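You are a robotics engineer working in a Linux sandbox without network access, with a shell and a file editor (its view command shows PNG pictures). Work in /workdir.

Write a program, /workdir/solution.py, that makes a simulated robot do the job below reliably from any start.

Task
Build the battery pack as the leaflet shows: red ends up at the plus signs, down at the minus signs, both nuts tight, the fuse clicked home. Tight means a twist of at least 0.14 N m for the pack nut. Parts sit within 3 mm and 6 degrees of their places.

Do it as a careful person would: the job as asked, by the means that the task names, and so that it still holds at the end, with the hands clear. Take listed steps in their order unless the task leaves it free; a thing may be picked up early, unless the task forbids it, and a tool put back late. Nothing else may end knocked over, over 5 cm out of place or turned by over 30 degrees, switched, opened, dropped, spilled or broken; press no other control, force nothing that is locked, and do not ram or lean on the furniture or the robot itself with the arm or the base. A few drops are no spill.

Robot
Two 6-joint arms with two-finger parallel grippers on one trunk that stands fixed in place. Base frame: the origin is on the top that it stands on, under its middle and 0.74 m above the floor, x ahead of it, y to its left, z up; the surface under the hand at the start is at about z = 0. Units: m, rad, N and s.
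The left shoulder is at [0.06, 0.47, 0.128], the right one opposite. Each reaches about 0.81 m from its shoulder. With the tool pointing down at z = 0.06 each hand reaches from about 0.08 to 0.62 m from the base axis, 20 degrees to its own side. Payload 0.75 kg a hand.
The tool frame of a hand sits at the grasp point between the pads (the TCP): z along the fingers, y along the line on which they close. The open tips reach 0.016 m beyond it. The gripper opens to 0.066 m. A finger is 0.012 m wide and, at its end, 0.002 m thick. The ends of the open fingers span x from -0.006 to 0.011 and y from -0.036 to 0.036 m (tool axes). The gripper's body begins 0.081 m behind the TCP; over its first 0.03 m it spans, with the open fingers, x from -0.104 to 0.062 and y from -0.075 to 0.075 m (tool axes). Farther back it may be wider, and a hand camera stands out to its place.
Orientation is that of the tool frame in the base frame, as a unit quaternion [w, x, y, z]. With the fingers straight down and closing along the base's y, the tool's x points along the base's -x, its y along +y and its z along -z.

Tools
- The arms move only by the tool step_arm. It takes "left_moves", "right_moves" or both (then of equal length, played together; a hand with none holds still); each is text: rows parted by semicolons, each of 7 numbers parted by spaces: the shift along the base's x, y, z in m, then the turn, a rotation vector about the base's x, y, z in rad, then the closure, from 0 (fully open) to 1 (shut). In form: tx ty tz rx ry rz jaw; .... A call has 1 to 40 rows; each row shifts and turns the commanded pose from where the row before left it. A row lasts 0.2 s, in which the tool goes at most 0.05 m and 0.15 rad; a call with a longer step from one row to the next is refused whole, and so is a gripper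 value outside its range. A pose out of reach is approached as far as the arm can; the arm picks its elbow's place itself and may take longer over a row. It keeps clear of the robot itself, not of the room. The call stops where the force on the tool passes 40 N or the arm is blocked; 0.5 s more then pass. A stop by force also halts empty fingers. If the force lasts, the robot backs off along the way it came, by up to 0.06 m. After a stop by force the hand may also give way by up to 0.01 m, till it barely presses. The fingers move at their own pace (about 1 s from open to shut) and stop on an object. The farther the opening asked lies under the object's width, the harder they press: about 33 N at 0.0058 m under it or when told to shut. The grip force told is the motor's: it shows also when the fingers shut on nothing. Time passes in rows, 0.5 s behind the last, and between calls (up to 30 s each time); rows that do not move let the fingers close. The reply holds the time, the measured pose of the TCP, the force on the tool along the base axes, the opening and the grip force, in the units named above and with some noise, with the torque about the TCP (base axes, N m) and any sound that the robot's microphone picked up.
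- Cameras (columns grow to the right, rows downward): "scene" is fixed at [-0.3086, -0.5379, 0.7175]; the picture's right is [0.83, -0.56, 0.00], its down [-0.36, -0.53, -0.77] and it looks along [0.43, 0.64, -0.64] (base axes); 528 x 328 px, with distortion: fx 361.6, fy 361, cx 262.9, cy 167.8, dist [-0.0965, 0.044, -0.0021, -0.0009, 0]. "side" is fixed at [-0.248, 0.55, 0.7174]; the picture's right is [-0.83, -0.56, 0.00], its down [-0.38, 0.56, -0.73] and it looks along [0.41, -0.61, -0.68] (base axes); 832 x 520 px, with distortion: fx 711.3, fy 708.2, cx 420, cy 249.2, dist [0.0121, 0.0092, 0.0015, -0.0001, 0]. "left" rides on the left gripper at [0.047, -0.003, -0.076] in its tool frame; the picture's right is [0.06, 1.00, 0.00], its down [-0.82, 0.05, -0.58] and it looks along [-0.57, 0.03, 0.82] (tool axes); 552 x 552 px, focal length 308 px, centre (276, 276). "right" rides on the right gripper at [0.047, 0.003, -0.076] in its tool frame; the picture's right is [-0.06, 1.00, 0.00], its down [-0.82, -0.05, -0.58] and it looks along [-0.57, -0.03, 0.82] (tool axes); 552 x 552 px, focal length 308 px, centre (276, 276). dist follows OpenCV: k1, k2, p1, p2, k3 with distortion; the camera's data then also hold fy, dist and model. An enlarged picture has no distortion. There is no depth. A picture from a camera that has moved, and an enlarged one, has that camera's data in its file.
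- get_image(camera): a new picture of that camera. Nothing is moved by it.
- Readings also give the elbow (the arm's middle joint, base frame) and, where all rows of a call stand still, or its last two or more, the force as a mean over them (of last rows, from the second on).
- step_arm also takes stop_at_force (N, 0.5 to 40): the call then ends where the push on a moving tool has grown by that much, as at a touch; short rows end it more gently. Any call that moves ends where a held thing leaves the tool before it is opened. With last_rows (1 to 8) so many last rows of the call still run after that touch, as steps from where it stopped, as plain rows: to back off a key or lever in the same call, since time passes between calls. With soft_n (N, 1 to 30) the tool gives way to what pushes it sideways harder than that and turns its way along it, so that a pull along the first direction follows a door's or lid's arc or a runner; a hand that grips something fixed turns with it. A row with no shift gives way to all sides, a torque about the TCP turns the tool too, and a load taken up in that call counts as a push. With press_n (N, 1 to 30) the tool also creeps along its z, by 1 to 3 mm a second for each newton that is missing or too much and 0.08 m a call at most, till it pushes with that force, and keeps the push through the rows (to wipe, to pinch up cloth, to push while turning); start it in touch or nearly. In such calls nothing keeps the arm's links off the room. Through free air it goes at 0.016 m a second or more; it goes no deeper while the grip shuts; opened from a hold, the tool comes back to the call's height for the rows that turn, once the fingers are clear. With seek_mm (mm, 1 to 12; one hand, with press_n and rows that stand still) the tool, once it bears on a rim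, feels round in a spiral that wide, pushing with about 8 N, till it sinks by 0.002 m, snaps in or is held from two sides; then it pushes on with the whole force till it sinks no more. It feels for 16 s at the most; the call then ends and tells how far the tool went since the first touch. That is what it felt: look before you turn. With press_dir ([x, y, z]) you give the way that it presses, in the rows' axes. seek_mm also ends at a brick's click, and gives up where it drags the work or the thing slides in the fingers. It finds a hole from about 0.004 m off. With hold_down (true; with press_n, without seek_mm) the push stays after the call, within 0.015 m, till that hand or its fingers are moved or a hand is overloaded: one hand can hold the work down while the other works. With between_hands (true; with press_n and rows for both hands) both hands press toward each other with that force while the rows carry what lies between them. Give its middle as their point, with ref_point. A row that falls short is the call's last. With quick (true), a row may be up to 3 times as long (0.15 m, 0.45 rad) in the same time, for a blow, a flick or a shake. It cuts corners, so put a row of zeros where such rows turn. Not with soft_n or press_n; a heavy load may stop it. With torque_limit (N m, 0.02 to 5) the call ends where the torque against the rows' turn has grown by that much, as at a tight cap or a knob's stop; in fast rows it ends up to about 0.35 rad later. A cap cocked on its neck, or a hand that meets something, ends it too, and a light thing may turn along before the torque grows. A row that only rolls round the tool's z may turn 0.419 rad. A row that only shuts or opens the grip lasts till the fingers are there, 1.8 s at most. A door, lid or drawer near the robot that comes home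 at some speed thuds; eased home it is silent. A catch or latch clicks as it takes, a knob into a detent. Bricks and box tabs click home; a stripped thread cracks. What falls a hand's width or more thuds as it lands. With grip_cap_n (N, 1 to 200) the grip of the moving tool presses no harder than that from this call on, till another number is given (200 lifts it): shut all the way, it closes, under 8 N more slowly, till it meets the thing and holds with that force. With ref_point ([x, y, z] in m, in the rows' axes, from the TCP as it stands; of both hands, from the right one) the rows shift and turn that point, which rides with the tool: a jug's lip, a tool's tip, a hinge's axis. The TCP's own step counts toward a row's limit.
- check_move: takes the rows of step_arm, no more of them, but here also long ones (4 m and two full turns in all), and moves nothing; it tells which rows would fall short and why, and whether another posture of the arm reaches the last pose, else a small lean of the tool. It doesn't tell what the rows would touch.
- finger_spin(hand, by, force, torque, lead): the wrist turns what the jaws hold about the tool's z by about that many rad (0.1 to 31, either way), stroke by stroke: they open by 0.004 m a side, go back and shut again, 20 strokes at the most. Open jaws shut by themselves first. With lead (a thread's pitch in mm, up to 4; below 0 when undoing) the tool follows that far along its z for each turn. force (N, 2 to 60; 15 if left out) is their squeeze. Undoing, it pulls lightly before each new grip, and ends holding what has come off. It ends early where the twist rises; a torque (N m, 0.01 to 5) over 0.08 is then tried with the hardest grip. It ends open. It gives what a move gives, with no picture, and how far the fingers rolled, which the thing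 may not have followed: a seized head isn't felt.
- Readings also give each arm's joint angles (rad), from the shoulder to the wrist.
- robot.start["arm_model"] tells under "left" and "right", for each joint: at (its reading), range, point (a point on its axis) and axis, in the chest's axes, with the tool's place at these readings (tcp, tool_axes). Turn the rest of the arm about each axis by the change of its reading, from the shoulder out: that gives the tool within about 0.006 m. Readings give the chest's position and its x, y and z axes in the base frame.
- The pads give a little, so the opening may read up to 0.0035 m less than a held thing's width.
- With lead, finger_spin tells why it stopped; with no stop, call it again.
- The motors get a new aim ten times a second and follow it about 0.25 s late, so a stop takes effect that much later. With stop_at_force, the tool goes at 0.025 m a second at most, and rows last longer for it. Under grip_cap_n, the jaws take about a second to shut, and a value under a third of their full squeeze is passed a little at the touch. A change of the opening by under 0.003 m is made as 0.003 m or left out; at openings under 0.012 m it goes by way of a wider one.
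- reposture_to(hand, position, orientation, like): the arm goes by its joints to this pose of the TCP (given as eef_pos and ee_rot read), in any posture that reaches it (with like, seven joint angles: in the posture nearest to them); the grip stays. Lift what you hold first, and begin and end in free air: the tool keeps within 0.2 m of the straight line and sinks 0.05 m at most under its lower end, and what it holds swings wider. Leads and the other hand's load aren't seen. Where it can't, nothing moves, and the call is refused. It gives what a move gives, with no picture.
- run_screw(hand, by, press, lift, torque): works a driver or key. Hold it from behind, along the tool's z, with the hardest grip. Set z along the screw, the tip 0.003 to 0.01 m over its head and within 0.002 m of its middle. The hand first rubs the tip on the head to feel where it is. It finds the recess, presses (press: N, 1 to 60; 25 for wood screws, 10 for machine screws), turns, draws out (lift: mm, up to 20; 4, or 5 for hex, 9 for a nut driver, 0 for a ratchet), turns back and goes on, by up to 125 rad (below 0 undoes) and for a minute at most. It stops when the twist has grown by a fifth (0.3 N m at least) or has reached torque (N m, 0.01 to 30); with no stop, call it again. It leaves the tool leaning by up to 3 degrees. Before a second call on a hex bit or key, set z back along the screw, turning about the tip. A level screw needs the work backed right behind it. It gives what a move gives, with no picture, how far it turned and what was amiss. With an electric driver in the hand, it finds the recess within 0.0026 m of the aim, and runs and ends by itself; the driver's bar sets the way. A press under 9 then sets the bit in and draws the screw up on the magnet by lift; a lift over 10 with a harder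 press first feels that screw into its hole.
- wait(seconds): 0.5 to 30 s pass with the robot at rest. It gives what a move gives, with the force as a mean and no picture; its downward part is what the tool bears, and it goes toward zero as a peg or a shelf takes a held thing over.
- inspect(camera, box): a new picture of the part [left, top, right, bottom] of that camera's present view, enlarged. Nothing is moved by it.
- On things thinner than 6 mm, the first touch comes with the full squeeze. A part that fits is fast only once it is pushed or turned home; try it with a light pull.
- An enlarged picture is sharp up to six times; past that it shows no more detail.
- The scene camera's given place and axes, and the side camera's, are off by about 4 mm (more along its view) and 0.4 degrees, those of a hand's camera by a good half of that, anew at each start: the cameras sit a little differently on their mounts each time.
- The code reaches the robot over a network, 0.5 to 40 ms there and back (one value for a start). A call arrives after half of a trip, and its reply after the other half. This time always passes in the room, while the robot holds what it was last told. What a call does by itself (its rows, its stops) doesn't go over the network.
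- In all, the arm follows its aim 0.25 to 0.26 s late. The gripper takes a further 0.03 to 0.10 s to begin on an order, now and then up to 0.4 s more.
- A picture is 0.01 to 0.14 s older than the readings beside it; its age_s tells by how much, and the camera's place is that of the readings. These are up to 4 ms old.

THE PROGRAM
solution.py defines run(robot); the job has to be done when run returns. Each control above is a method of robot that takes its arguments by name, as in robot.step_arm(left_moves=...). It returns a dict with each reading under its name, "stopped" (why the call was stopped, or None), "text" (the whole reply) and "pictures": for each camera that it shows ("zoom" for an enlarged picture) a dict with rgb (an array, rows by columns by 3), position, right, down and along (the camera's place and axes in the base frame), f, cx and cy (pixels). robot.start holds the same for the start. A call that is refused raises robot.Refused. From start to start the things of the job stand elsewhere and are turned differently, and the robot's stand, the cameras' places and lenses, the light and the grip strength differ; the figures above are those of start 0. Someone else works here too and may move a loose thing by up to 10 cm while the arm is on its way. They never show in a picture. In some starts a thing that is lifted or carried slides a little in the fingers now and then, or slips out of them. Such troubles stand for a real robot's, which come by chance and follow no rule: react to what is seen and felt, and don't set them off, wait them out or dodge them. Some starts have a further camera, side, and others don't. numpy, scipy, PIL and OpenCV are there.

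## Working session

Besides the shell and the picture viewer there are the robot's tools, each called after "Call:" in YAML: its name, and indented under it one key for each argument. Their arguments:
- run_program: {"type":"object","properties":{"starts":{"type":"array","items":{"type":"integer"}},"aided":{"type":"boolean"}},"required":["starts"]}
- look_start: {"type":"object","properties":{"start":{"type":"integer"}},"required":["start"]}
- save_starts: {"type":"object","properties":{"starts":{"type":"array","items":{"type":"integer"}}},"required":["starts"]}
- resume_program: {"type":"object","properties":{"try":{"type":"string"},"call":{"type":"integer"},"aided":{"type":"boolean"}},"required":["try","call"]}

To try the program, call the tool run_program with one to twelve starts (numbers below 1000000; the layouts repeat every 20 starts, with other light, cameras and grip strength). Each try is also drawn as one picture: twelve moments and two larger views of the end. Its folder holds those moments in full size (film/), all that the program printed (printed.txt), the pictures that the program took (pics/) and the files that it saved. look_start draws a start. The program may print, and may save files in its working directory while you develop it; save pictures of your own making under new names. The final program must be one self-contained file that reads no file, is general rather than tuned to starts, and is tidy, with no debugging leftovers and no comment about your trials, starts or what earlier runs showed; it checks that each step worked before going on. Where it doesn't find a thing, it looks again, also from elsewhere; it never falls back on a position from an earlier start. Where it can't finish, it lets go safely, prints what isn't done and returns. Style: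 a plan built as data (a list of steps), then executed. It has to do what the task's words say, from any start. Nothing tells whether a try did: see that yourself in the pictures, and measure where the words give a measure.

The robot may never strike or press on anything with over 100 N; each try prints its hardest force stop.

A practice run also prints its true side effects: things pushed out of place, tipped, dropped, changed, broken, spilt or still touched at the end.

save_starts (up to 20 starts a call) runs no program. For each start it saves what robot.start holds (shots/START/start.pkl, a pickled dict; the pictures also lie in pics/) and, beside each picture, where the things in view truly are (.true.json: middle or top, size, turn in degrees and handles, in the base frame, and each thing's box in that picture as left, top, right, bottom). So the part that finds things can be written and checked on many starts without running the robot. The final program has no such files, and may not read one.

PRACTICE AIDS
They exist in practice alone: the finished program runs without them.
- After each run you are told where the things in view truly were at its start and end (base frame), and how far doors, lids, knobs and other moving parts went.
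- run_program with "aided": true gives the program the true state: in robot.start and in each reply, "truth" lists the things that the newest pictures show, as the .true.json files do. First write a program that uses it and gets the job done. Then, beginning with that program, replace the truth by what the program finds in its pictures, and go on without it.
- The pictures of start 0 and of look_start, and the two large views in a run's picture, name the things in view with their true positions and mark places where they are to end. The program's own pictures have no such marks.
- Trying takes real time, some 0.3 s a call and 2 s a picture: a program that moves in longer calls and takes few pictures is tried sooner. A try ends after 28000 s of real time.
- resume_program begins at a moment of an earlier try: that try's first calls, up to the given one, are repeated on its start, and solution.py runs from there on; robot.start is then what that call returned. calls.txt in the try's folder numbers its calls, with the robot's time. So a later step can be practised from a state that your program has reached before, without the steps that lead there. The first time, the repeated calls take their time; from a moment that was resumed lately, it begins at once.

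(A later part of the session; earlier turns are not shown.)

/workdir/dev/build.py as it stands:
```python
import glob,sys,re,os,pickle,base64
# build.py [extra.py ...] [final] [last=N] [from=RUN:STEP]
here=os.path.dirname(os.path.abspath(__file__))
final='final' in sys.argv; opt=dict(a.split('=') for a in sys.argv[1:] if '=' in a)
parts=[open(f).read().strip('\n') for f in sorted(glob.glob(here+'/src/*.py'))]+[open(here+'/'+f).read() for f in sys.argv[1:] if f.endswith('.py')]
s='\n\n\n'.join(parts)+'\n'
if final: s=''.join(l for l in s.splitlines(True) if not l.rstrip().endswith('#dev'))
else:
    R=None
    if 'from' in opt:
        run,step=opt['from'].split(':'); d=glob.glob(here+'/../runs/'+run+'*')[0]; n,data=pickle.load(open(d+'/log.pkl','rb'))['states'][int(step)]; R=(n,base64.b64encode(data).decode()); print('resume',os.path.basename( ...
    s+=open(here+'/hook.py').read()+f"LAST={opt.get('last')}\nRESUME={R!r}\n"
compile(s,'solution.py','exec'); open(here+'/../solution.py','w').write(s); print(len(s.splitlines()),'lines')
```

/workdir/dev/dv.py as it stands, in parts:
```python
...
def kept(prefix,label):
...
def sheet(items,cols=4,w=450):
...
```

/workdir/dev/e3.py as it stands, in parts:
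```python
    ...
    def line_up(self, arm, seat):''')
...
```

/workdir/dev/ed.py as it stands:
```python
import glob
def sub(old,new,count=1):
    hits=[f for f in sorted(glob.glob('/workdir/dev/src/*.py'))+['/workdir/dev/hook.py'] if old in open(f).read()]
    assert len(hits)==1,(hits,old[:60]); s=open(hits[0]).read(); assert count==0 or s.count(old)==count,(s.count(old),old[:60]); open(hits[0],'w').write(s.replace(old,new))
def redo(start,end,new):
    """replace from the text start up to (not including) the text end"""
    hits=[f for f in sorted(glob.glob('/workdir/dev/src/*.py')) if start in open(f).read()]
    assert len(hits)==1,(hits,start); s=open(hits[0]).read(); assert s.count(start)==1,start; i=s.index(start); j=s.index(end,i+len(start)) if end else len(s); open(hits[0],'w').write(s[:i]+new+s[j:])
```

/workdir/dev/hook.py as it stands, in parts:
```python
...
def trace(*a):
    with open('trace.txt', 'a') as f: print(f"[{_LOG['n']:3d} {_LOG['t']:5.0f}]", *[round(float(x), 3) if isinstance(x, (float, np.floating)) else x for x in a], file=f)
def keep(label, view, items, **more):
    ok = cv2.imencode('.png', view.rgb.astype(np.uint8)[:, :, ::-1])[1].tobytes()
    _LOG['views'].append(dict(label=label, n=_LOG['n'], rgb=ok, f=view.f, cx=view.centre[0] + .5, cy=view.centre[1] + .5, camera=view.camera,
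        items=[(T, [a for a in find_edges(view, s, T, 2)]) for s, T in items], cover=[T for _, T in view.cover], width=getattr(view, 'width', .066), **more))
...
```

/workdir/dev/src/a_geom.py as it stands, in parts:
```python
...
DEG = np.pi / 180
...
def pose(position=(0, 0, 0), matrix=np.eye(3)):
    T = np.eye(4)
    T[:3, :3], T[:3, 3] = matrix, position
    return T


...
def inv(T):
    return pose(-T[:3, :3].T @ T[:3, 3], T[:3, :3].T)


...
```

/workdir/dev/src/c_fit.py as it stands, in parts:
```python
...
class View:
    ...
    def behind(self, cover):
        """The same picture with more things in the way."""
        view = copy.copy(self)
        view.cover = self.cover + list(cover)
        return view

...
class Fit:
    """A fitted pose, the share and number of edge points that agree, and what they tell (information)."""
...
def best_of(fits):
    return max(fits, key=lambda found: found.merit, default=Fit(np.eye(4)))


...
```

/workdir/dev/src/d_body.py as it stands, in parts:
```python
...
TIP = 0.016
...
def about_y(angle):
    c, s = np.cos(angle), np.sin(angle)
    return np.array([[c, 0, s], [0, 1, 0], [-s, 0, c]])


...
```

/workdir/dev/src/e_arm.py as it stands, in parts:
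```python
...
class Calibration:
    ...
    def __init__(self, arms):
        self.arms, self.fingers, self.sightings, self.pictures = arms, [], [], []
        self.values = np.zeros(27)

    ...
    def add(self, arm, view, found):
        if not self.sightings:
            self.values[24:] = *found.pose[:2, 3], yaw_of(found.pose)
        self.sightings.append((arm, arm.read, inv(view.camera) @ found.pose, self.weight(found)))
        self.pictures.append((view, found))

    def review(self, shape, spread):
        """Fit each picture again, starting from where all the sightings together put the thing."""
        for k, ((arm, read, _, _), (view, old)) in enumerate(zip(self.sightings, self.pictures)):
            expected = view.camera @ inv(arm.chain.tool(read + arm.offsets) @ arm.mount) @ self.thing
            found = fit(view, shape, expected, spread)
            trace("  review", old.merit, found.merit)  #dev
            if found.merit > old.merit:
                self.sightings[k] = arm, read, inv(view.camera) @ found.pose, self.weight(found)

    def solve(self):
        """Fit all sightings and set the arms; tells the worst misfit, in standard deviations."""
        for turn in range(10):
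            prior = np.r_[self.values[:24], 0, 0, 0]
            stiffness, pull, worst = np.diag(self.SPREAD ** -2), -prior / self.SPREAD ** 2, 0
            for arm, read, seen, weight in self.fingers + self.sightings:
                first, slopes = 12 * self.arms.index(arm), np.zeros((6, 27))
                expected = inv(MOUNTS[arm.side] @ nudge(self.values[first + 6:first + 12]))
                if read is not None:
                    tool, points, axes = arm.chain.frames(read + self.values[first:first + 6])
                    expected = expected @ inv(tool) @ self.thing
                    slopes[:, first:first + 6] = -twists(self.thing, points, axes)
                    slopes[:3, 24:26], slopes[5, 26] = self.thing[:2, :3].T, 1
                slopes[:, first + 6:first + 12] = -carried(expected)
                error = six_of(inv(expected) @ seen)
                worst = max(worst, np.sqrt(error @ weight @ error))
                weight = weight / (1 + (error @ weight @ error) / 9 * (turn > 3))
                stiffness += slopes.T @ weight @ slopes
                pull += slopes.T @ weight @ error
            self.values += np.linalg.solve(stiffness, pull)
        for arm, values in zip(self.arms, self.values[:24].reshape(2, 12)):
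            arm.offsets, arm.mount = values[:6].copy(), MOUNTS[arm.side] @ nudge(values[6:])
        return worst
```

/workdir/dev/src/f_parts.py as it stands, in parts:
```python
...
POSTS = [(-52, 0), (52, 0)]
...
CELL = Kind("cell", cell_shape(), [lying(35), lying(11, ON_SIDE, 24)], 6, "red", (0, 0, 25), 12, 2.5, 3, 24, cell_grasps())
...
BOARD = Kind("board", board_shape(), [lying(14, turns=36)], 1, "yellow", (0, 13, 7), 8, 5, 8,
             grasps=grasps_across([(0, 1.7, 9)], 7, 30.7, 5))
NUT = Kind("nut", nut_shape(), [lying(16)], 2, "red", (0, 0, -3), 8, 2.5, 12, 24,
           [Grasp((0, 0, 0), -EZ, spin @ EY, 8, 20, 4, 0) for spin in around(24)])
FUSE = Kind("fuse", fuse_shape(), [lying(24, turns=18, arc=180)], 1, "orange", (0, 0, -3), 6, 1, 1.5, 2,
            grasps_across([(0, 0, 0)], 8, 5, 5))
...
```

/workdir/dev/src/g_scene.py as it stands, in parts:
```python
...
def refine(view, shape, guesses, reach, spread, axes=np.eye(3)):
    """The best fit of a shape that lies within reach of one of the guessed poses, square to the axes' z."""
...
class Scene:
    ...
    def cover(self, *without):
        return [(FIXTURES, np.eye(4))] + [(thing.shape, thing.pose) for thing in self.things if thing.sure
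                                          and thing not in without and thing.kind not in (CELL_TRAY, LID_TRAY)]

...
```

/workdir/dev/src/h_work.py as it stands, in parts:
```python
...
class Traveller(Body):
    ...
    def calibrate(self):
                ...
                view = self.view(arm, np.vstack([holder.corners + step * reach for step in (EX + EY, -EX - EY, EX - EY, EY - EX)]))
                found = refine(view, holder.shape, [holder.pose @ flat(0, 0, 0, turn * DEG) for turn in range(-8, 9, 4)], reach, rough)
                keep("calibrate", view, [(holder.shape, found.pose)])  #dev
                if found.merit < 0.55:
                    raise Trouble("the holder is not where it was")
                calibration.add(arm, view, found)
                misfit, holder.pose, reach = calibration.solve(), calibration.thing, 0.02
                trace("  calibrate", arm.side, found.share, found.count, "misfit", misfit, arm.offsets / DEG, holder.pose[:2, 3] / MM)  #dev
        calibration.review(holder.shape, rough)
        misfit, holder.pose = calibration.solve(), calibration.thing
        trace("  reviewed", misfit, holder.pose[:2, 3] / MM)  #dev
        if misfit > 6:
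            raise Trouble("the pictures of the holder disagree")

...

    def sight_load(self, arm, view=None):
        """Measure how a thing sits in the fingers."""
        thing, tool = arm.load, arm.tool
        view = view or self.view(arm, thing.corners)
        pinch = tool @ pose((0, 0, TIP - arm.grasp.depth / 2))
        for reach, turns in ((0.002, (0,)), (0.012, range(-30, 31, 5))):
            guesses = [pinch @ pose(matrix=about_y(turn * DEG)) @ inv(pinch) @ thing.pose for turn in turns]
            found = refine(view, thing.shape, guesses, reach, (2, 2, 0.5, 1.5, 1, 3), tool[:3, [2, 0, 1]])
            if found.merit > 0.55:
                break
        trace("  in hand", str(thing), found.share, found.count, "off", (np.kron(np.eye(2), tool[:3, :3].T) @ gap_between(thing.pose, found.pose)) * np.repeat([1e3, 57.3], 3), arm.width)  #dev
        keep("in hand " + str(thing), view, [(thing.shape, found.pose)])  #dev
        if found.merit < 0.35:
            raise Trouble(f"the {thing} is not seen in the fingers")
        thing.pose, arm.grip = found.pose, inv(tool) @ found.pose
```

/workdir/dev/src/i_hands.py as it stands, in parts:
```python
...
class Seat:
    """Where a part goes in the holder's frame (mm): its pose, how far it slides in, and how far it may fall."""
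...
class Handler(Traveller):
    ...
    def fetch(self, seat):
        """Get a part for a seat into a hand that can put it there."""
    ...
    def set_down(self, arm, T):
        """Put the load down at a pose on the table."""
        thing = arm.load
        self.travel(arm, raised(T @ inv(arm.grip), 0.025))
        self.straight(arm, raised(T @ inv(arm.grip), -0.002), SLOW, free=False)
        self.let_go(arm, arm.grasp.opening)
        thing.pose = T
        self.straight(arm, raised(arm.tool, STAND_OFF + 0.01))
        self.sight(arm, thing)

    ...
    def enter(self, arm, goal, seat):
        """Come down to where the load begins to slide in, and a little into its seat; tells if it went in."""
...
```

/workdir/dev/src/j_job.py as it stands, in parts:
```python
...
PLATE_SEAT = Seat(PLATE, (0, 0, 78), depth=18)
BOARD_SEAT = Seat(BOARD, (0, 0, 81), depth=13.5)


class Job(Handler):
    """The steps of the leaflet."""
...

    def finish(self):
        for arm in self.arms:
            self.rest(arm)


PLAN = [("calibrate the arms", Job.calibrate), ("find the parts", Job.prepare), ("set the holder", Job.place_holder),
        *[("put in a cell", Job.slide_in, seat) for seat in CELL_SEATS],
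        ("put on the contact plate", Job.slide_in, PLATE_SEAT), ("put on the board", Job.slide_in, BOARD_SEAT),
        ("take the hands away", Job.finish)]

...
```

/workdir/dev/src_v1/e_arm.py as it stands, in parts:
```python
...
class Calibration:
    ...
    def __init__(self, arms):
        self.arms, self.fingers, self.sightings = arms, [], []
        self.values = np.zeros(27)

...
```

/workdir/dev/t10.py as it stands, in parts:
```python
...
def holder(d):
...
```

Call:
run_program:
  starts: [0,1,2,4,5,6]
  aided: true

```text
start 0: the program ran to its end; ended at 449 s after 219 calls; force stops 0; side effects: pack cell2 is still touched; picture: runs/014_start0/film.png
truly, at the start (base frame, m): cell holder middle [0.125, 0.017, 0.047], turned -132.0 degrees; pack cell middle [0.144, 0.196, 0.037], turned 167.0 degrees; pack cell middle [0.074, 0.217, 0.037], turned -170.0 degrees; pack cell middle [0.121, 0.298, 0.037], turned -2.0 degrees; pack cell middle [0.146, 0.23, 0.037], turned 6.0 degrees; pack cell middle [0.22, 0.119, 0.033], turned 121.0 degrees; pack cell middle [0.121, 0.111, 0.033], turned -79.0 degrees; contact plate middle [0.201, -0.2, 0.009], turned -92.0 degrees; protection board middle [0.127, -0.27, 0.016], turned 112.0 degrees; blade fuse middle [0.067, -0.246, 0.014], turned -92.0 degrees; pack nut middle [0.097, -0.161, 0.011], turned -79.0 degrees; pack nut middle [0.028, -0.187, 0.009], turned 70.0 degrees; battery pack leaflet middle [0.381, 0.031, 0.133], turned -91.0 degrees; lid tray middle [0.141, -0.198, 0.008], turned -92.0 degrees; cell tray middle [0.14, 0.225, 0.009], turned -90.0 degrees
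truly, at the end (base frame, m): cell holder middle [0.133, 0.011, 0.047], turned -132.0 degrees; pack cell middle [0.126, -0.015, 0.042], turned 120.0 degrees; pack cell middle [0.124, 0.019, 0.042], turned -119.0 degrees; pack cell middle [0.108, 0.001, 0.044], turned -27.0 degrees; pack cell middle [0.141, 0.037, 0.042], turned 78.0 degrees; pack cell middle [0.158, 0.021, 0.042], turned 164.0 degrees; pack cell middle [0.142, 0.003, 0.042], turned -96.0 degrees; contact plate middle [0.201, -0.2, 0.009], turned -92.0 degrees; protection board middle [0.127, -0.27, 0.016], turned 112.0 degrees; blade fuse middle [0.067, -0.246, 0.014], turned -92.0 degrees; pack nut middle [0.097, -0.161, 0.011], turned -79.0 degrees; pack nut middle [0.028, -0.187, 0.009], turned 70.0 degrees; lid tray middle [0.141, -0.198, 0.008], turned -92.0 degrees; cell tray middle [0.14, 0.226, 0.009], turned -90.0 degrees; battery pack leaflet middle [0.381, 0.031, 0.133], turned -91.0 degrees
Could not put in a cell: the cell is not seen in the fingers.

start 1: the program ran to its end; ended at 195 s after 94 calls; force stops 0; side effects: pack cell1 is still touched; picture: runs/014_start1/film.png
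truly, at the start (base frame, m): cell holder middle [0.23, 0.066, 0.047], turned 171.0 degrees; pack cell middle [0.205, 0.304, 0.037], turned -89.0 degrees; pack cell middle [0.242, 0.212, 0.037], turned -71.0 degrees; pack cell middle [0.282, 0.16, 0.033], turned 51.0 degrees; pack cell middle [0.173, 0.266, 0.037], turned 75.0 degrees; pack cell middle [0.275, 0.255, 0.037], turned -89.0 degrees; pack cell middle [0.309, 0.204, 0.037], turned 178.0 degrees; contact plate middle [0.3, -0.14, 0.009], turned -90.0 degrees; protection board middle [0.285, -0.206, 0.018], turned 17.0 degrees; blade fuse middle [0.168, -0.19, 0.014], turned -90.0 degrees; pack nut middle [0.188, -0.073, 0.011], turned -52.0 degrees; pack nut middle [0.168, -0.135, 0.011], turned -90.0 degrees; lid tray middle [0.24, -0.14, 0.008], turned -90.0 degrees; battery pack leaflet middle [0.482, 0.161, 0.133], turned -95.0 degrees; cell tray middle [0.24, 0.254, 0.009], turned -89.0 degrees
truly, at the end (base frame, m): cell holder middle [0.204, 0.026, 0.047], turned 171.0 degrees; pack cell middle [0.205, 0.304, 0.037], turned -89.0 degrees; pack cell middle [0.226, 0.01, 0.042], turned -62.0 degrees; pack cell middle [0.202, 0.014, 0.042], turned 34.0 degrees; pack cell middle [0.173, 0.266, 0.037], turned 75.0 degrees; pack cell middle [0.275, 0.255, 0.037], turned -89.0 degrees; pack cell middle [0.309, 0.204, 0.037], turned 178.0 degrees; contact plate middle [0.3, -0.14, 0.009], turned -90.0 degrees; protection board middle [0.285, -0.206, 0.018], turned 17.0 degrees; blade fuse middle [0.168, -0.19, 0.014], turned -90.0 degrees; pack nut middle [0.188, -0.073, 0.011], turned -52.0 degrees; pack nut middle [0.168, -0.135, 0.011], turned -90.0 degrees; lid tray middle [0.24, -0.14, 0.008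], turned -90.0 degrees; cell tray middle [0.24, 0.254, 0.009], turned -89.0 degrees; battery pack leaflet middle [0.482, 0.161, 0.133], turned -95.0 degrees
Could not put in a cell: the cell is not seen in the fingers.

start 2: the program ran to its end; ended at 338 s after 168 calls; force stops 0; side effects: pack cell0 is still touched; picture: runs/014_start2/film.png
truly, at the start (base frame, m): cell holder middle [0.198, -0.002, 0.047], turned 127.0 degrees; pack cell middle [0.103, 0.239, 0.037], turned 16.0 degrees; pack cell middle [0.176, 0.278, 0.037], turned 32.0 degrees; pack cell middle [0.133, 0.278, 0.037], turned -139.0 degrees; pack cell middle [0.201, 0.11, 0.033], turned -128.0 degrees; pack cell middle [0.102, 0.179, 0.037], turned -79.0 degrees; pack cell middle [0.224, 0.145, 0.037], turned 25.0 degrees; contact plate middle [0.25, -0.19, 0.009], turned -90.0 degrees; protection board middle [0.205, -0.284, 0.013], turned 110.0 degrees; blade fuse middle [0.118, -0.24, 0.014], turned -90.0 degrees; pack nut middle [0.16, -0.14, 0.011], turned 171.0 degrees; pack nut middle [0.118, -0.185, 0.011], turned -90.0 degrees; battery pack leaflet middle [0.427, 0.024, 0.133], turned -93.0 degrees; lid tray middle [0.19, -0.19, 0.008], turned -90.0 degrees; cell tray middle [0.17, 0.205, 0.009], turned -90.0 degrees
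truly, at the end (base frame, m): cell holder middle [0.2, 0.014, 0.047], turned 142.0 degrees; pack cell middle [0.207, 0.023, 0.042], turned -76.0 degrees; pack cell middle [0.176, 0.278, 0.037], turned 32.0 degrees; pack cell middle [0.133, 0.278, 0.037], turned -139.0 degrees; pack cell middle [0.192, 0.004, 0.042], turned -120.0 degrees; pack cell middle [0.173, 0.019, 0.042], turned 71.0 degrees; pack cell middle [0.211, -0.011, 0.042], turned -32.0 degrees; contact plate middle [0.25, -0.19, 0.009], turned -90.0 degrees; protection board middle [0.205, -0.284, 0.013], turned 110.0 degrees; blade fuse middle [0.118, -0.24, 0.014], turned -90.0 degrees; pack nut middle [0.16, -0.14, 0.011], turned 171.0 degrees; pack nut middle [0.118, -0.185, 0.011], turned -90.0 degrees; cell tray middle [0.17, 0.205, 0.009], turned -90.0 degrees; battery pack leaflet middle [0.427, 0.024, 0.133], turned -93.0 degrees; lid tray middle [0.19, -0.19, 0.008], turned -90.0 degrees
Could not put in a cell: the cell is not seen in the fingers.

start 4: the program ran to its end; ended at 193 s after 92 calls; force stops 0; side effects: pack cell2 is still touched; picture: runs/014_start4/film.png
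truly, at the start (base frame, m): cell holder middle [0.257, 0.055, 0.047], turned 136.0 degrees; pack cell middle [0.288, 0.347, 0.033], turned -153.0 degrees; pack cell middle [0.239, 0.216, 0.037], turned -123.0 degrees; pack cell middle [0.181, 0.192, 0.037], turned 159.0 degrees; pack cell middle [0.316, 0.288, 0.037], turned -51.0 degrees; pack cell middle [0.303, 0.232, 0.037], turned -77.0 degrees; pack cell middle [0.246, 0.157, 0.033], turned -131.0 degrees; contact plate middle [0.294, -0.154, 0.009], turned -94.0 degrees; protection board middle [0.218, -0.09, 0.018], turned -28.0 degrees; blade fuse middle [0.159, -0.195, 0.014], turned -94.0 degrees; pack nut middle [0.124, -0.041, 0.007], turned 53.0 degrees; pack nut middle [0.146, -0.141, 0.011], turned -117.0 degrees; lid tray middle [0.234, -0.15, 0.008], turned -94.0 degrees; battery pack leaflet middle [0.481, 0.142, 0.133], turned -92.0 degrees; cell tray middle [0.246, 0.253, 0.009], turned -95.0 degrees
truly, at the end (base frame, m): cell holder middle [0.243, 0.02, 0.047], turned 166.0 degrees; pack cell middle [0.288, 0.347, 0.033], turned -153.0 degrees; pack cell middle [0.239, 0.216, 0.037], turned -123.0 degrees; pack cell middle [0.264, 0.003, 0.042], turned 64.0 degrees; pack cell middle [0.316, 0.288, 0.037], turned -51.0 degrees; pack cell middle [0.303, 0.232, 0.037], turned -77.0 degrees; pack cell middle [0.241, 0.008, 0.042], turned -142.0 degrees; contact plate middle [0.294, -0.154, 0.009], turned -94.0 degrees; protection board middle [0.218, -0.09, 0.018], turned -28.0 degrees; blade fuse middle [0.159, -0.195, 0.014], turned -94.0 degrees; pack nut middle [0.124, -0.041, 0.007], turned 53.0 degrees; pack nut middle [0.146, -0.141, 0.011], turned -117.0 degrees; lid tray middle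 [0.234, -0.15, 0.008], turned -94.0 degrees; battery pack leaflet middle [0.481, 0.142, 0.133], turned -92.0 degrees; cell tray middle [0.246, 0.253, 0.009], turned -95.0 degrees
Could not put in a cell: the cell is not seen in the fingers.

start 5: the program ran to its end; ended at 199 s after 98 calls; force stops 0; side effects: pack cell0 is still touched; picture: runs/014_start5/film.png
truly, at the start (base frame, m): cell holder middle [0.285, 0.049, 0.047], turned 178.0 degrees; pack cell middle [0.348, 0.159, 0.033], turned 136.0 degrees; pack cell middle [0.29, 0.197, 0.037], turned 92.0 degrees; pack cell middle [0.232, 0.161, 0.033], turned -170.0 degrees; pack cell middle [0.293, 0.298, 0.037], turned -172.0 degrees; pack cell middle [0.278, 0.239, 0.037], turned 55.0 degrees; pack cell middle [0.325, 0.205, 0.037], turned -90.0 degrees; contact plate middle [0.35, -0.14, 0.009], turned -90.0 degrees; protection board middle [0.307, -0.205, 0.017], turned -115.0 degrees; blade fuse middle [0.218, -0.19, 0.014], turned -90.0 degrees; pack nut middle [0.225, -0.063, 0.011], turned -131.0 degrees; pack nut middle [0.202, -0.164, 0.011], turned 173.0 degrees; cell tray middle [0.29, 0.255, 0.009], turned -90.0 degrees; lid tray middle [0.29, -0.14, 0.008], turned -90.0 degrees; battery pack leaflet middle [0.529, 0.126, 0.133], turned -90.0 degrees
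truly, at the end (base frame, m): cell holder middle [0.235, 0.022, 0.047], turned 163.0 degrees; pack cell middle [0.255, 0.003, 0.042], turned 132.0 degrees; pack cell middle [0.29, 0.198, 0.037], turned 92.0 degrees; pack cell middle [0.232, 0.01, 0.042], turned -172.0 degrees; pack cell middle [0.293, 0.299, 0.037], turned -172.0 degrees; pack cell middle [0.278, 0.24, 0.037], turned 55.0 degrees; pack cell middle [0.325, 0.205, 0.037], turned -90.0 degrees; contact plate middle [0.35, -0.14, 0.009], turned -90.0 degrees; protection board middle [0.307, -0.205, 0.017], turned -115.0 degrees; blade fuse middle [0.218, -0.19, 0.014], turned -90.0 degrees; pack nut middle [0.225, -0.063, 0.011], turned -131.0 degrees; pack nut middle [0.202, -0.164, 0.011], turned 173.0 degrees; lid tray middle [0.29, -0.14, 0.008], turned -90.0 degrees; cell tray middle [0.29, 0.256, 0.009], turned -90.0 degrees; battery pack leaflet middle [0.529, 0.126, 0.133], turned -90.0 degrees; capture rig middle [0.5, 0.094, -0.223], turned -91.0 degrees
Could not put in a cell: the cell is not seen in the fingers.

start 6: the program ran to its end; ended at 196 s after 95 calls; force stops 0; side effects: pack cell5 is still touched; picture: runs/014_start6/film.png
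truly, at the start (base frame, m): cell holder middle [0.231, 0.053, 0.047], turned -35.0 degrees; pack cell middle [0.205, 0.305, 0.037], turned -90.0 degrees; pack cell middle [0.205, 0.255, 0.037], turned -90.0 degrees; pack cell middle [0.3, 0.255, 0.037], turned 166.0 degrees; pack cell middle [0.304, 0.322, 0.037], turned -29.0 degrees; pack cell middle [0.241, 0.207, 0.037], turned -25.0 degrees; pack cell middle [0.306, 0.209, 0.037], turned -176.0 degrees; contact plate middle [0.3, -0.14, 0.009], turned -90.0 degrees; protection board middle [0.28, -0.227, 0.014], turned -162.0 degrees; blade fuse middle [0.168, -0.19, 0.014], turned -90.0 degrees; pack nut middle [0.188, -0.126, 0.011], turned 78.0 degrees; pack nut middle [0.236, -0.159, 0.011], turned -169.0 degrees; lid tray middle [0.24, -0.14, 0.008], turned -90.0 degrees; battery pack leaflet middle [0.482, 0.123, 0.133], turned -93.0 degrees; cell tray middle [0.24, 0.255, 0.009], turned -90.0 degrees
truly, at the end (base frame, m): cell holder middle [0.225, 0.029, 0.047], turned -20.0 degrees; pack cell middle [0.205, 0.305, 0.037], turned -90.0 degrees; pack cell middle [0.205, 0.255, 0.037], turned -90.0 degrees; pack cell middle [0.3, 0.255, 0.037], turned 166.0 degrees; pack cell middle [0.304, 0.322, 0.037], turned -29.0 degrees; pack cell middle [0.229, 0.04, 0.042], turned -35.0 degrees; pack cell middle [0.207, 0.049, 0.042], turned -28.0 degrees; contact plate middle [0.3, -0.14, 0.009], turned -90.0 degrees; protection board middle [0.28, -0.227, 0.014], turned -162.0 degrees; blade fuse middle [0.168, -0.19, 0.014], turned -90.0 degrees; pack nut middle [0.188, -0.126, 0.011], turned 78.0 degrees; pack nut middle [0.236, -0.159, 0.011], turned -169.0 degrees; lid tray middle [0.24, -0.14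, 0.008], turned -90.0 degrees; cell tray middle [0.24, 0.255, 0.009], turned -90.0 degrees; battery pack leaflet middle [0.482, 0.123, 0.133], turned -93.0 degrees
Could not put in a cell: the cell is not seen in the fingers.
```

```bash
cd /workdir/dev; grep -h "in hand\|held at\|over \|entered\|seated\|down \|misfit\|reviewed" ../runs/014_start0/trace.txt | cut -c1-150; grep -h reviewed ../runs/014*/trace.txt; cat > t36.py <<'EOF'
exec(open('dv.py').read())
V=kept('014','in hand'); last={v.name:v for v in V}
for v in last.values(): v.cover=v.cover
sheet([(v,[(CELL.shape,v.T)]) for v in last.values()],3,480)
EOF
python t36.py
```

```text
[  9    32]   calibrate left 0.938 481 misfit 0.319 [0.   0.1  0.11 0.53 0.83 0.42] [120.63  15.17]
[ 11    36]   calibrate left 0.989 450 misfit 0.537 [ 0.   -0.    0.08  0.04  0.94  1.18] [122.37  15.74]
[ 13    41]   calibrate left 0.982 447 misfit 0.875 [-0.   -0.07  0.2   0.01  0.87  1.04] [122.03  16.34]
[ 16    50]   calibrate right 0.988 502 misfit 0.916 [ 0.16  0.33  0.11 -0.82 -0.73  0.66] [125.69  16.77]
[ 18    54]   calibrate right 0.934 494 misfit 1.205 [ 0.52 -0.02  0.54 -0.77 -0.99  1.2 ] [123.45  15.88]
[ 20    59]   calibrate right 0.936 423 misfit 1.268 [ 0.57  0.04  0.43 -0.76 -0.86  1.28] [123.24  16.06]
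[ 20    59]   reviewed 1.268 [123.24  16.06]
[ 52   136]   in hand cell 0.938 91 off [ 0.5  -0.4   0.57  1.06  0.09  0.02] 0.017
[ 65   152]   over [-0.06 -0.86 -0.2  -0.01  0.05  0.05]
[ 67   154]   entered [-0.22 -0.61  0.18  0.12  0.05  0.05]
[ 68   156]   down 0.0 [-0.08 -0.16 -1.19  0.24  0.07  0.09]
[ 69   156]   in hand cell 0.714 70 off [ 0.32 -0.77  0.14 -0.25  0.06 -0.  ] 0.017
[ 69   156]   held at [ 0.27  0.15  1.13 -0.13 -0.4  -0.03]
[ 73   160]   seated [ -0.3    0.02  -0.47   0.39  -0.39 123.03]
[ 81   177] hand over [ 97.43  43.56 169.07] [ 0.42 -0.91 -0.  ] [ 100.72    5.29  141.89 -139.62   63.82    9.42] [ 60.15  13.08 129.02 119.06  69.29
[ 93   216]   in hand cell 0.897 87 off [-0.51 -0.41  0.8   0.56 -0.19 -0.01] 0.017
[ 99   224]   over [ 0.08  0.19 -0.49 -0.02 -0.2  -0.17]
[101   226]   entered [ 0.78  0.82  0.19 -0.06 -0.33 -0.07]
[102   228]   down 0.0 [ 0.24  0.57 -0.21 -0.05 -0.22 -0.13]
[103   228]   in hand cell 0.449 44 off [ 0.01 -0.76 -0.69 -0.69  0.46  0.01] 0.017
[103   228]   held at [ 0.63  0.98 -0.9  -1.05 -0.28 -0.2 ]
[107   233]   seated [  1.8    0.38  -2.32  -1.5    0.62 -59.98]
[115   249] hand over [ 98.28  43.81 169.58] [ 0.42 -0.91 -0.  ] [ 100.48    4.91  141.96 -139.77   63.22   -5.74] [ 60.15  13.08 129.02 119.06  69.29
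[127   286]   in hand cell 0.812 78 off [-0.11 -0.22  0.05  0.52 -0.55 -0.01] 0.017
[132   293]   over [-0.08  0.42 -1.29  0.03  0.11  0.01]
[134   296]   entered [ 0.14  0.91  0.1  -0.05  0.16 -0.12]
[135   298]   down 0.0 [ 0.14  0.16 -1.02  0.05 -0.16  0.14]
[136   298]   in hand cell 0.608 59 off [-0.36 -0.64  1.36 -0.27 -0.01  0.  ] 0.017
[136   298]   held at [ 0.19  0.42  0.2  -0.37 -0.19  0.06]
[140   303]   seated [  1.87   0.34  -3.14  -0.93  -0.31 -63.02]
[148   320] hand over [161.53  43.88 170.53] [-0.42 -0.91 -0.01] [ 52.86  12.44 129.61 112.56  72.98 -10.4 ] [  93.06    7.75  137.75 -147.1    60.01 
[160   359]   in hand cell 0.897 87 off [-0.54 -0.05  0.85  0.11  0.01 -0.  ] 0.017
[166   367]   over [-0.39 -0.22  0.49 -0.03 -0.11 -0.24]
[168   369]   entered [ 0.25  0.37 -0.12 -0.13 -0.21  0.12]
[169   371]   down 0.0 [ 0.33  0.55 -0.36 -0.04 -0.04  0.16]
[170   371]   in hand cell 0.542 52 off [-0.52 -0.9   0.59 -0.09 -0.06  0.  ] 0.017
[170   371]   held at [-0.44 -0.72  0.15  0.16 -0.1   0.07]
[174   376]   seated [  0.61   0.26  -0.34   0.69   1.74 149.92]
[184   399]   in hand cell 0.885 85 off [ 0.3  -0.14  0.22  0.48  0.   -0.  ] 0.017
[190   408]   over [-0.31 -0.08 -1.27 -0.13 -0.02  0.02]
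[192   410]   entered [ 0.18  0.21 -0.16 -0.16 -0.1   0.07]
[193   412]   down 0.0 [-0.11 -0.35 -0.67 -0.02 -0.11 -0.01]
[194   412]   in hand cell 0.649 63 off [ 0.18 -0.3  -0.11 -0.6  -0.19  0.  ] 0.017
[194   412]   held at [-0.02  0.32  0.75  0.1  -0.63 -0.02]
[198   416]   seated [   0.08   -0.01   -0.42    0.24    0.66 -152.87]
[207   434]   in hand cell 0.938 90 off [ 0.34 -0.21  0.27  0.64  0.01  0.01] 0.017
[215   445]   over [ 0.1  -0.62  0.2  -0.13 -0.21  0.05]
[217   448]   entered [ 0.02 -0.07  0.74  0.04 -0.2   0.11]
[218   449]   down 0.0 [-0.12  0.1  -0.78  0.26 -0.19  0.12]
[219   449]   in hand cell 0.268 11 off [-19.71  -0.48   2.93  -1.16 -29.78  -0.9 ] 0.017
[ 20    59]   reviewed 1.268 [123.24  16.06]
[ 18    42]   reviewed 2.192 [226.19  69.03]
[ 18    40]   reviewed 1.447 [198.81  -5.12]
[ 17    39]   reviewed 1.124 [255.04  55.61]
[ 18    42]   reviewed 1.997 [290.87  45.37]
[ 18    41]   reviewed 1.55 [225.89  53.64]
```

View /workdir/dev/t.png

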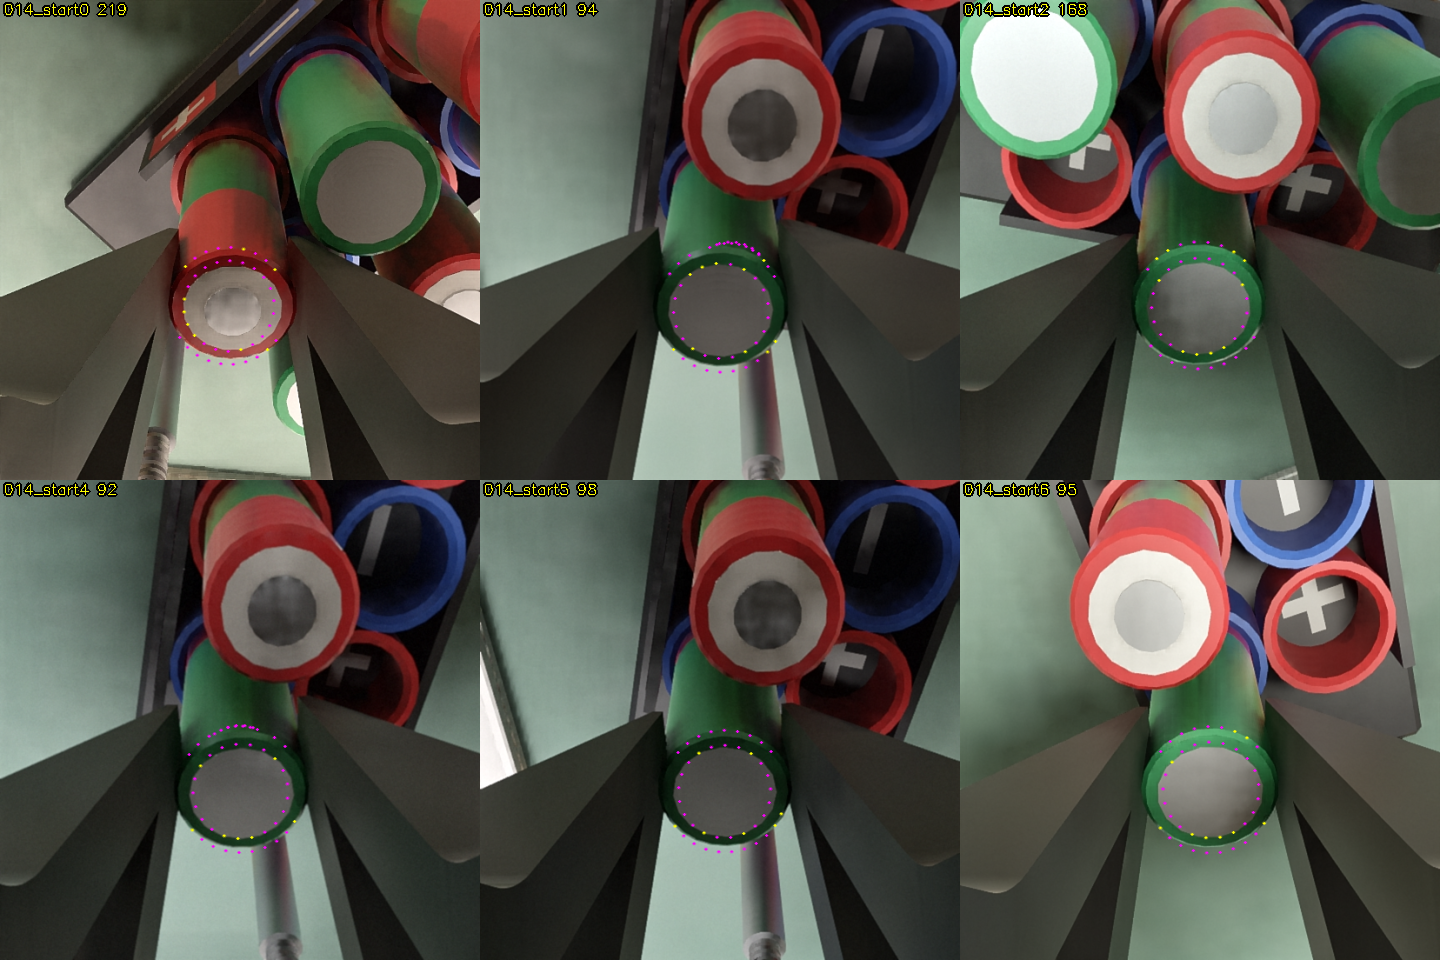

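```bash
cd /workdir/dev; cat > e4.py <<'EOF'
from ed import *
redo("    def sight_load(self, arm, view=None):",'        trace("  in hand"','''    def sight_load(self, arm):
        """Measure how a thing sits in the fingers."""
        thing, tool = arm.load, arm.tool
        view = self.view(arm, thing.corners).behind(self.scene.cover(thing))
        pinch, found = tool @ pose((0, 0, TIP - arm.grasp.depth / 2)), Fit(thing.pose)
        for reach, turns in ((0.002, (0,)), (0.012, range(-30, 31, 5))):
            guesses = [pinch @ pose(matrix=about_y(turn * DEG)) @ inv(pinch) @ thing.pose for turn in turns]
            found = best_of([found, refine(view, thing.shape, guesses, reach, (2, 2, 0.5, 1.5, 1, 3), tool[:3, [2, 0, 1]])])
            if found.merit > 0.55:
                break
''')
sub("        thing.pose, arm.grip = found.pose, inv(tool) @ found.pose","        thing.pose, arm.grip = found.pose, inv(arm.tool) @ found.pose")
sub("        thing, tool = arm.load, arm.tool\n        view = self.view(arm, thing.corners).behind(self.scene.cover(thing))\n","        thing = arm.load\n        view, tool = self.view(arm, thing.corners).behind(self.scene.cover(thing)), arm.tool\n")
redo("    def review(self, shape, spread):","    def solve(self):\n        \"\"\"Fit all","")
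sub("        self.pictures.append((view, found))\n","")
sub("self.arms, self.fingers, self.sightings, self.pictures = arms, [], [], []","self.arms, self.fingers, self.sightings = arms, [], []")
redo("        calibration.review(holder.shape, rough)","        if misfit > 6:","")
sub('''PLAN = [("calibrate''','''PLAN = [("calibrate''')
sub('''        ("take the hands away", Job.finish)]''','''        *[("screw on a nut", Job.screw_on, seat) for seat in NUT_SEATS], ("push in the fuse", Job.push_in, FUSE_SEAT),
        ("take the hands away", Job.finish)]''')
sub("BOARD_SEAT = Seat(BOARD, (0, 0, 81), depth=13.5)\n","""BOARD_SEAT = Seat(BOARD, (0, 0, 81), depth=13.5)
NUT_SEATS = [Seat(NUT, (x, y, 94), depth=12) for x, y in POSTS]
FUSE_SEAT = Seat(FUSE, (0, -9, 102), depth=8, aim=0.6)
""")
sub("    def finish(self):",'''    def screw_on(self, seat):
        arm = self.fetch(seat)
        goal, _ = self.line_up(arm, seat)
        self.enter(arm, goal, seat)
        keep("nut", self.view(arm), [])  #dev

    def push_in(self, seat):
        pass

    def finish(self):''')
EOF
python e4.py; python build.py last=12
```

```text
1768 lines
```

Call:
run_program:
  starts: [0,1,2,6]
  aided: true

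```text
start 0: the program crashed; ended at 515 s after 269 calls; force stops 0; side effects: pack plate is still touched; picture: runs/015_start0/film.png
truly, at the start (base frame, m): cell holder middle [0.125, 0.017, 0.047], turned -132.0 degrees; pack cell middle [0.144, 0.196, 0.037], turned 167.0 degrees; pack cell middle [0.074, 0.217, 0.037], turned -170.0 degrees; pack cell middle [0.121, 0.298, 0.037], turned -2.0 degrees; pack cell middle [0.146, 0.23, 0.037], turned 6.0 degrees; pack cell middle [0.22, 0.119, 0.033], turned 121.0 degrees; pack cell middle [0.121, 0.111, 0.033], turned -79.0 degrees; contact plate middle [0.201, -0.2, 0.009], turned -92.0 degrees; protection board middle [0.127, -0.27, 0.016], turned 112.0 degrees; blade fuse middle [0.067, -0.246, 0.014], turned -92.0 degrees; pack nut middle [0.097, -0.161, 0.011], turned -79.0 degrees; pack nut middle [0.028, -0.187, 0.009], turned 70.0 degrees; battery pack leaflet middle [0.381, 0.031, 0.133], turned -91.0 degrees; lid tray middle [0.141, -0.198, 0.008], turned -92.0 degrees; cell tray middle [0.14, 0.225, 0.009], turned -90.0 degrees
truly, at the end (base frame, m): cell holder middle [0.132, 0.01, 0.047], turned -133.0 degrees; pack cell middle [0.124, -0.015, 0.042], turned 124.0 degrees; pack cell middle [0.123, 0.018, 0.042], turned -115.0 degrees; pack cell middle [0.107, 0.001, 0.042], turned -23.0 degrees; pack cell middle [0.139, 0.036, 0.042], turned -6.0 degrees; pack cell middle [0.157, 0.02, 0.042], turned -179.0 degrees; pack cell middle [0.141, 0.003, 0.042], turned -99.0 degrees; contact plate middle [0.117, -0.004, 0.127], turned -132.0 degrees; protection board middle [0.127, -0.27, 0.016], turned 112.0 degrees; blade fuse middle [0.067, -0.246, 0.014], turned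 -92.0 degrees; pack nut middle [0.097, -0.161, 0.011], turned -79.0 degrees; pack nut middle [0.028, -0.187, 0.009], turned 70.0 degrees; cell tray middle [0.14, 0.226, 0.009], turned -90.0 degrees; battery pack leaflet middle [0.381, 0.031, 0.133], turned -91.0 degrees; lid tray middle [0.141, -0.198, 0.008], turned -92.0 degrees
Traceback (most recent call last):
  File "solution.py", line 1732, in run
    try: _run(_Proxy(robot))
         ~~~~^^^^^^^^^^^^^^^
  File "solution.py", line 1700, in run
    step(job, *details)
    ~~~~^^^^^^^^^^^^^^^
  File "solution.py", line 1609, in slide_in
    goal, drop = self.line_up(arm, seat)
                 ~~~~~~~~~~~~^^^^^^^^^^^
  File "solution.py", line 1572, in line_up
    _, turn, _ = self.placements(arm, thing, arm.grasp, arm.grip, seat)[0]
                 ~~~~~~~~~~~~~~~~~~~~~~~~~~~~~~~~~~~~~~~~~~~~~~~~~~~~~~^^^
IndexError: list index out of range

start 1: the program ran to its end; ended at 477 s after 255 calls; force stops 0; side effects: none; picture: runs/015_start1/film.png
truly, at the start (base frame, m): cell holder middle [0.23, 0.066, 0.047], turned 171.0 degrees; pack cell middle [0.205, 0.304, 0.037], turned -89.0 degrees; pack cell middle [0.242, 0.212, 0.037], turned -71.0 degrees; pack cell middle [0.282, 0.16, 0.033], turned 51.0 degrees; pack cell middle [0.173, 0.266, 0.037], turned 75.0 degrees; pack cell middle [0.275, 0.255, 0.037], turned -89.0 degrees; pack cell middle [0.309, 0.204, 0.037], turned 178.0 degrees; contact plate middle [0.3, -0.14, 0.009], turned -90.0 degrees; protection board middle [0.285, -0.206, 0.018], turned 17.0 degrees; blade fuse middle [0.168, -0.19, 0.014], turned -90.0 degrees; pack nut middle [0.188, -0.073, 0.011], turned -52.0 degrees; pack nut middle [0.168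, -0.135, 0.011], turned -90.0 degrees; lid tray middle [0.24, -0.14, 0.008], turned -90.0 degrees; battery pack leaflet middle [0.482, 0.161, 0.133], turned -95.0 degrees; cell tray middle [0.24, 0.254, 0.009], turned -89.0 degrees
truly, at the end (base frame, m): cell holder middle [0.204, 0.027, 0.047], turned 171.0 degrees; pack cell middle [0.182, 0.042, 0.042], turned 2.0 degrees; pack cell middle [0.225, 0.011, 0.042], turned -45.0 degrees; pack cell middle [0.202, 0.015, 0.042], turned 35.0 degrees; pack cell middle [0.23, 0.035, 0.042], turned 84.0 degrees; pack cell middle [0.206, 0.038, 0.042], turned 176.0 degrees; pack cell middle [0.178, 0.019, 0.042], turned -179.0 degrees; contact plate middle [0.204, 0.027, 0.074], turned 171.0 degrees; protection board middle [0.286, -0.218, 0.014], turned 0.0 degrees; blade fuse middle [0.168, -0.19, 0.014], turned -90.0 degrees; pack nut middle [0.188, -0.073, 0.011], turned -52.0 degrees; pack nut middle [0.168, -0.135, 0.011], turned -90.0 degrees; lid tray middle [0.24, -0.14, 0.008], turned -90.0 degrees; cell tray middle [0.24, 0.254, 0.009], turned -89.0 degrees; battery pack leaflet middle [0.482, 0.161, 0.133], turned -95.0 degrees
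Could not put on the board: the board is not where it was.

start 2: the program ran to its end; ended at 518 s after 286 calls; force stops 0; side effects: pack thumb nut1 is still touched; picture: runs/015_start2/film.png
truly, at the start (base frame, m): cell holder middle [0.198, -0.002, 0.047], turned 127.0 degrees; pack cell middle [0.103, 0.239, 0.037], turned 16.0 degrees; pack cell middle [0.176, 0.278, 0.037], turned 32.0 degrees; pack cell middle [0.133, 0.278, 0.037], turned -139.0 degrees; pack cell middle [0.201, 0.11, 0.033], turned -128.0 degrees; pack cell middle [0.102, 0.179, 0.037], turned -79.0 degrees; pack cell middle [0.224, 0.145, 0.037], turned 25.0 degrees; contact plate middle [0.25, -0.19, 0.009], turned -90.0 degrees; protection board middle [0.205, -0.284, 0.013], turned 110.0 degrees; blade fuse middle [0.118, -0.24, 0.014], turned -90.0 degrees; pack nut middle [0.16, -0.14, 0.011], turned 171.0 degrees; pack nut middle [0.118, -0.185, 0.011], turned -90.0 degrees; battery pack leaflet middle [0.427, 0.024, 0.133], turned -93.0 degrees; lid tray middle [0.19, -0.19, 0.008], turned -90.0 degrees; cell tray middle [0.17, 0.205, 0.009], turned -90.0 degrees
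truly, at the end (base frame, m): cell holder middle [0.201, 0.013, 0.047], turned 142.0 degrees; pack cell middle [0.208, 0.022, 0.042], turned -79.0 degrees; pack cell middle [0.227, 0.008, 0.042], turned 8.0 degrees; pack cell middle [0.189, 0.037, 0.042], turned 128.0 degrees; pack cell middle [0.194, 0.003, 0.042], turned -119.0 degrees; pack cell middle [0.174, 0.018, 0.042], turned 71.0 degrees; pack cell middle [0.212, -0.012, 0.042], turned -29.0 degrees; contact plate middle [0.201, 0.013, 0.074], turned -38.0 degrees; protection board middle [0.201, 0.012, 0.085], turned 142.0 degrees; blade fuse middle [0.118, -0.24, 0.014], turned -90.0 degrees; pack nut middle [0.16, -0.14, 0.011], turned 171.0 degrees; pack nut middle [0.241, -0.019, 0.095], turned 148.0 degrees; battery pack leaflet middle [0.427, 0.024, 0.133], turned -93.0 degrees; lid tray middle [0.19, -0.19, 0.008], turned -90.0 degrees; cell tray middle [0.17, 0.205, 0.009], turned -90.0 degrees

start 6: the program ran to its end; ended at 152 s after 74 calls; force stops 0; side effects: none; picture: runs/015_start6/film.png
truly, at the start (base frame, m): cell holder middle [0.231, 0.053, 0.047], turned -35.0 degrees; pack cell middle [0.205, 0.305, 0.037], turned -90.0 degrees; pack cell middle [0.205, 0.255, 0.037], turned -90.0 degrees; pack cell middle [0.3, 0.255, 0.037], turned 166.0 degrees; pack cell middle [0.304, 0.322, 0.037], turned -29.0 degrees; pack cell middle [0.241, 0.207, 0.037], turned -25.0 degrees; pack cell middle [0.306, 0.209, 0.037], turned -176.0 degrees; contact plate middle [0.3, -0.14, 0.009], turned -90.0 degrees; protection board middle [0.28, -0.227, 0.014], turned -162.0 degrees; blade fuse middle [0.168, -0.19, 0.014], turned -90.0 degrees; pack nut middle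 [0.188, -0.126, 0.011], turned 78.0 degrees; pack nut middle [0.236, -0.159, 0.011], turned -169.0 degrees; lid tray middle [0.24, -0.14, 0.008], turned -90.0 degrees; battery pack leaflet middle [0.482, 0.123, 0.133], turned -93.0 degrees; cell tray middle [0.24, 0.255, 0.009], turned -90.0 degrees
truly, at the end (base frame, m): cell holder middle [0.224, 0.029, 0.047], turned -20.0 degrees; pack cell middle [0.205, 0.305, 0.037], turned -90.0 degrees; pack cell middle [0.205, 0.255, 0.037], turned -90.0 degrees; pack cell middle [0.3, 0.255, 0.037], turned 166.0 degrees; pack cell middle [0.304, 0.322, 0.037], turned -29.0 degrees; pack cell middle [0.228, 0.04, 0.042], turned -30.0 degrees; pack cell middle [0.262, 0.105, 0.009], turned 83.0 degrees; contact plate middle [0.3, -0.14, 0.009], turned -90.0 degrees; protection board middle [0.28, -0.227, 0.014], turned -162.0 degrees; blade fuse middle [0.168, -0.19, 0.014], turned -90.0 degrees; pack nut middle [0.188, -0.126, 0.011], turned 78.0 degrees; pack nut middle [0.236, -0.159, 0.011], turned -169.0 degrees; cell tray middle [0.24, 0.255, 0.009], turned -90.0 degrees; lid tray middle [0.24, -0.14, 0.008], turned -90.0 degrees; battery pack leaflet middle [0.482, 0.123, 0.133], turned -93.0 degrees
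Could not put in a cell: a move was stopped: stopped in row 11 (left hand): the held thing left the tool; the commanded pose is now the measured one.
```

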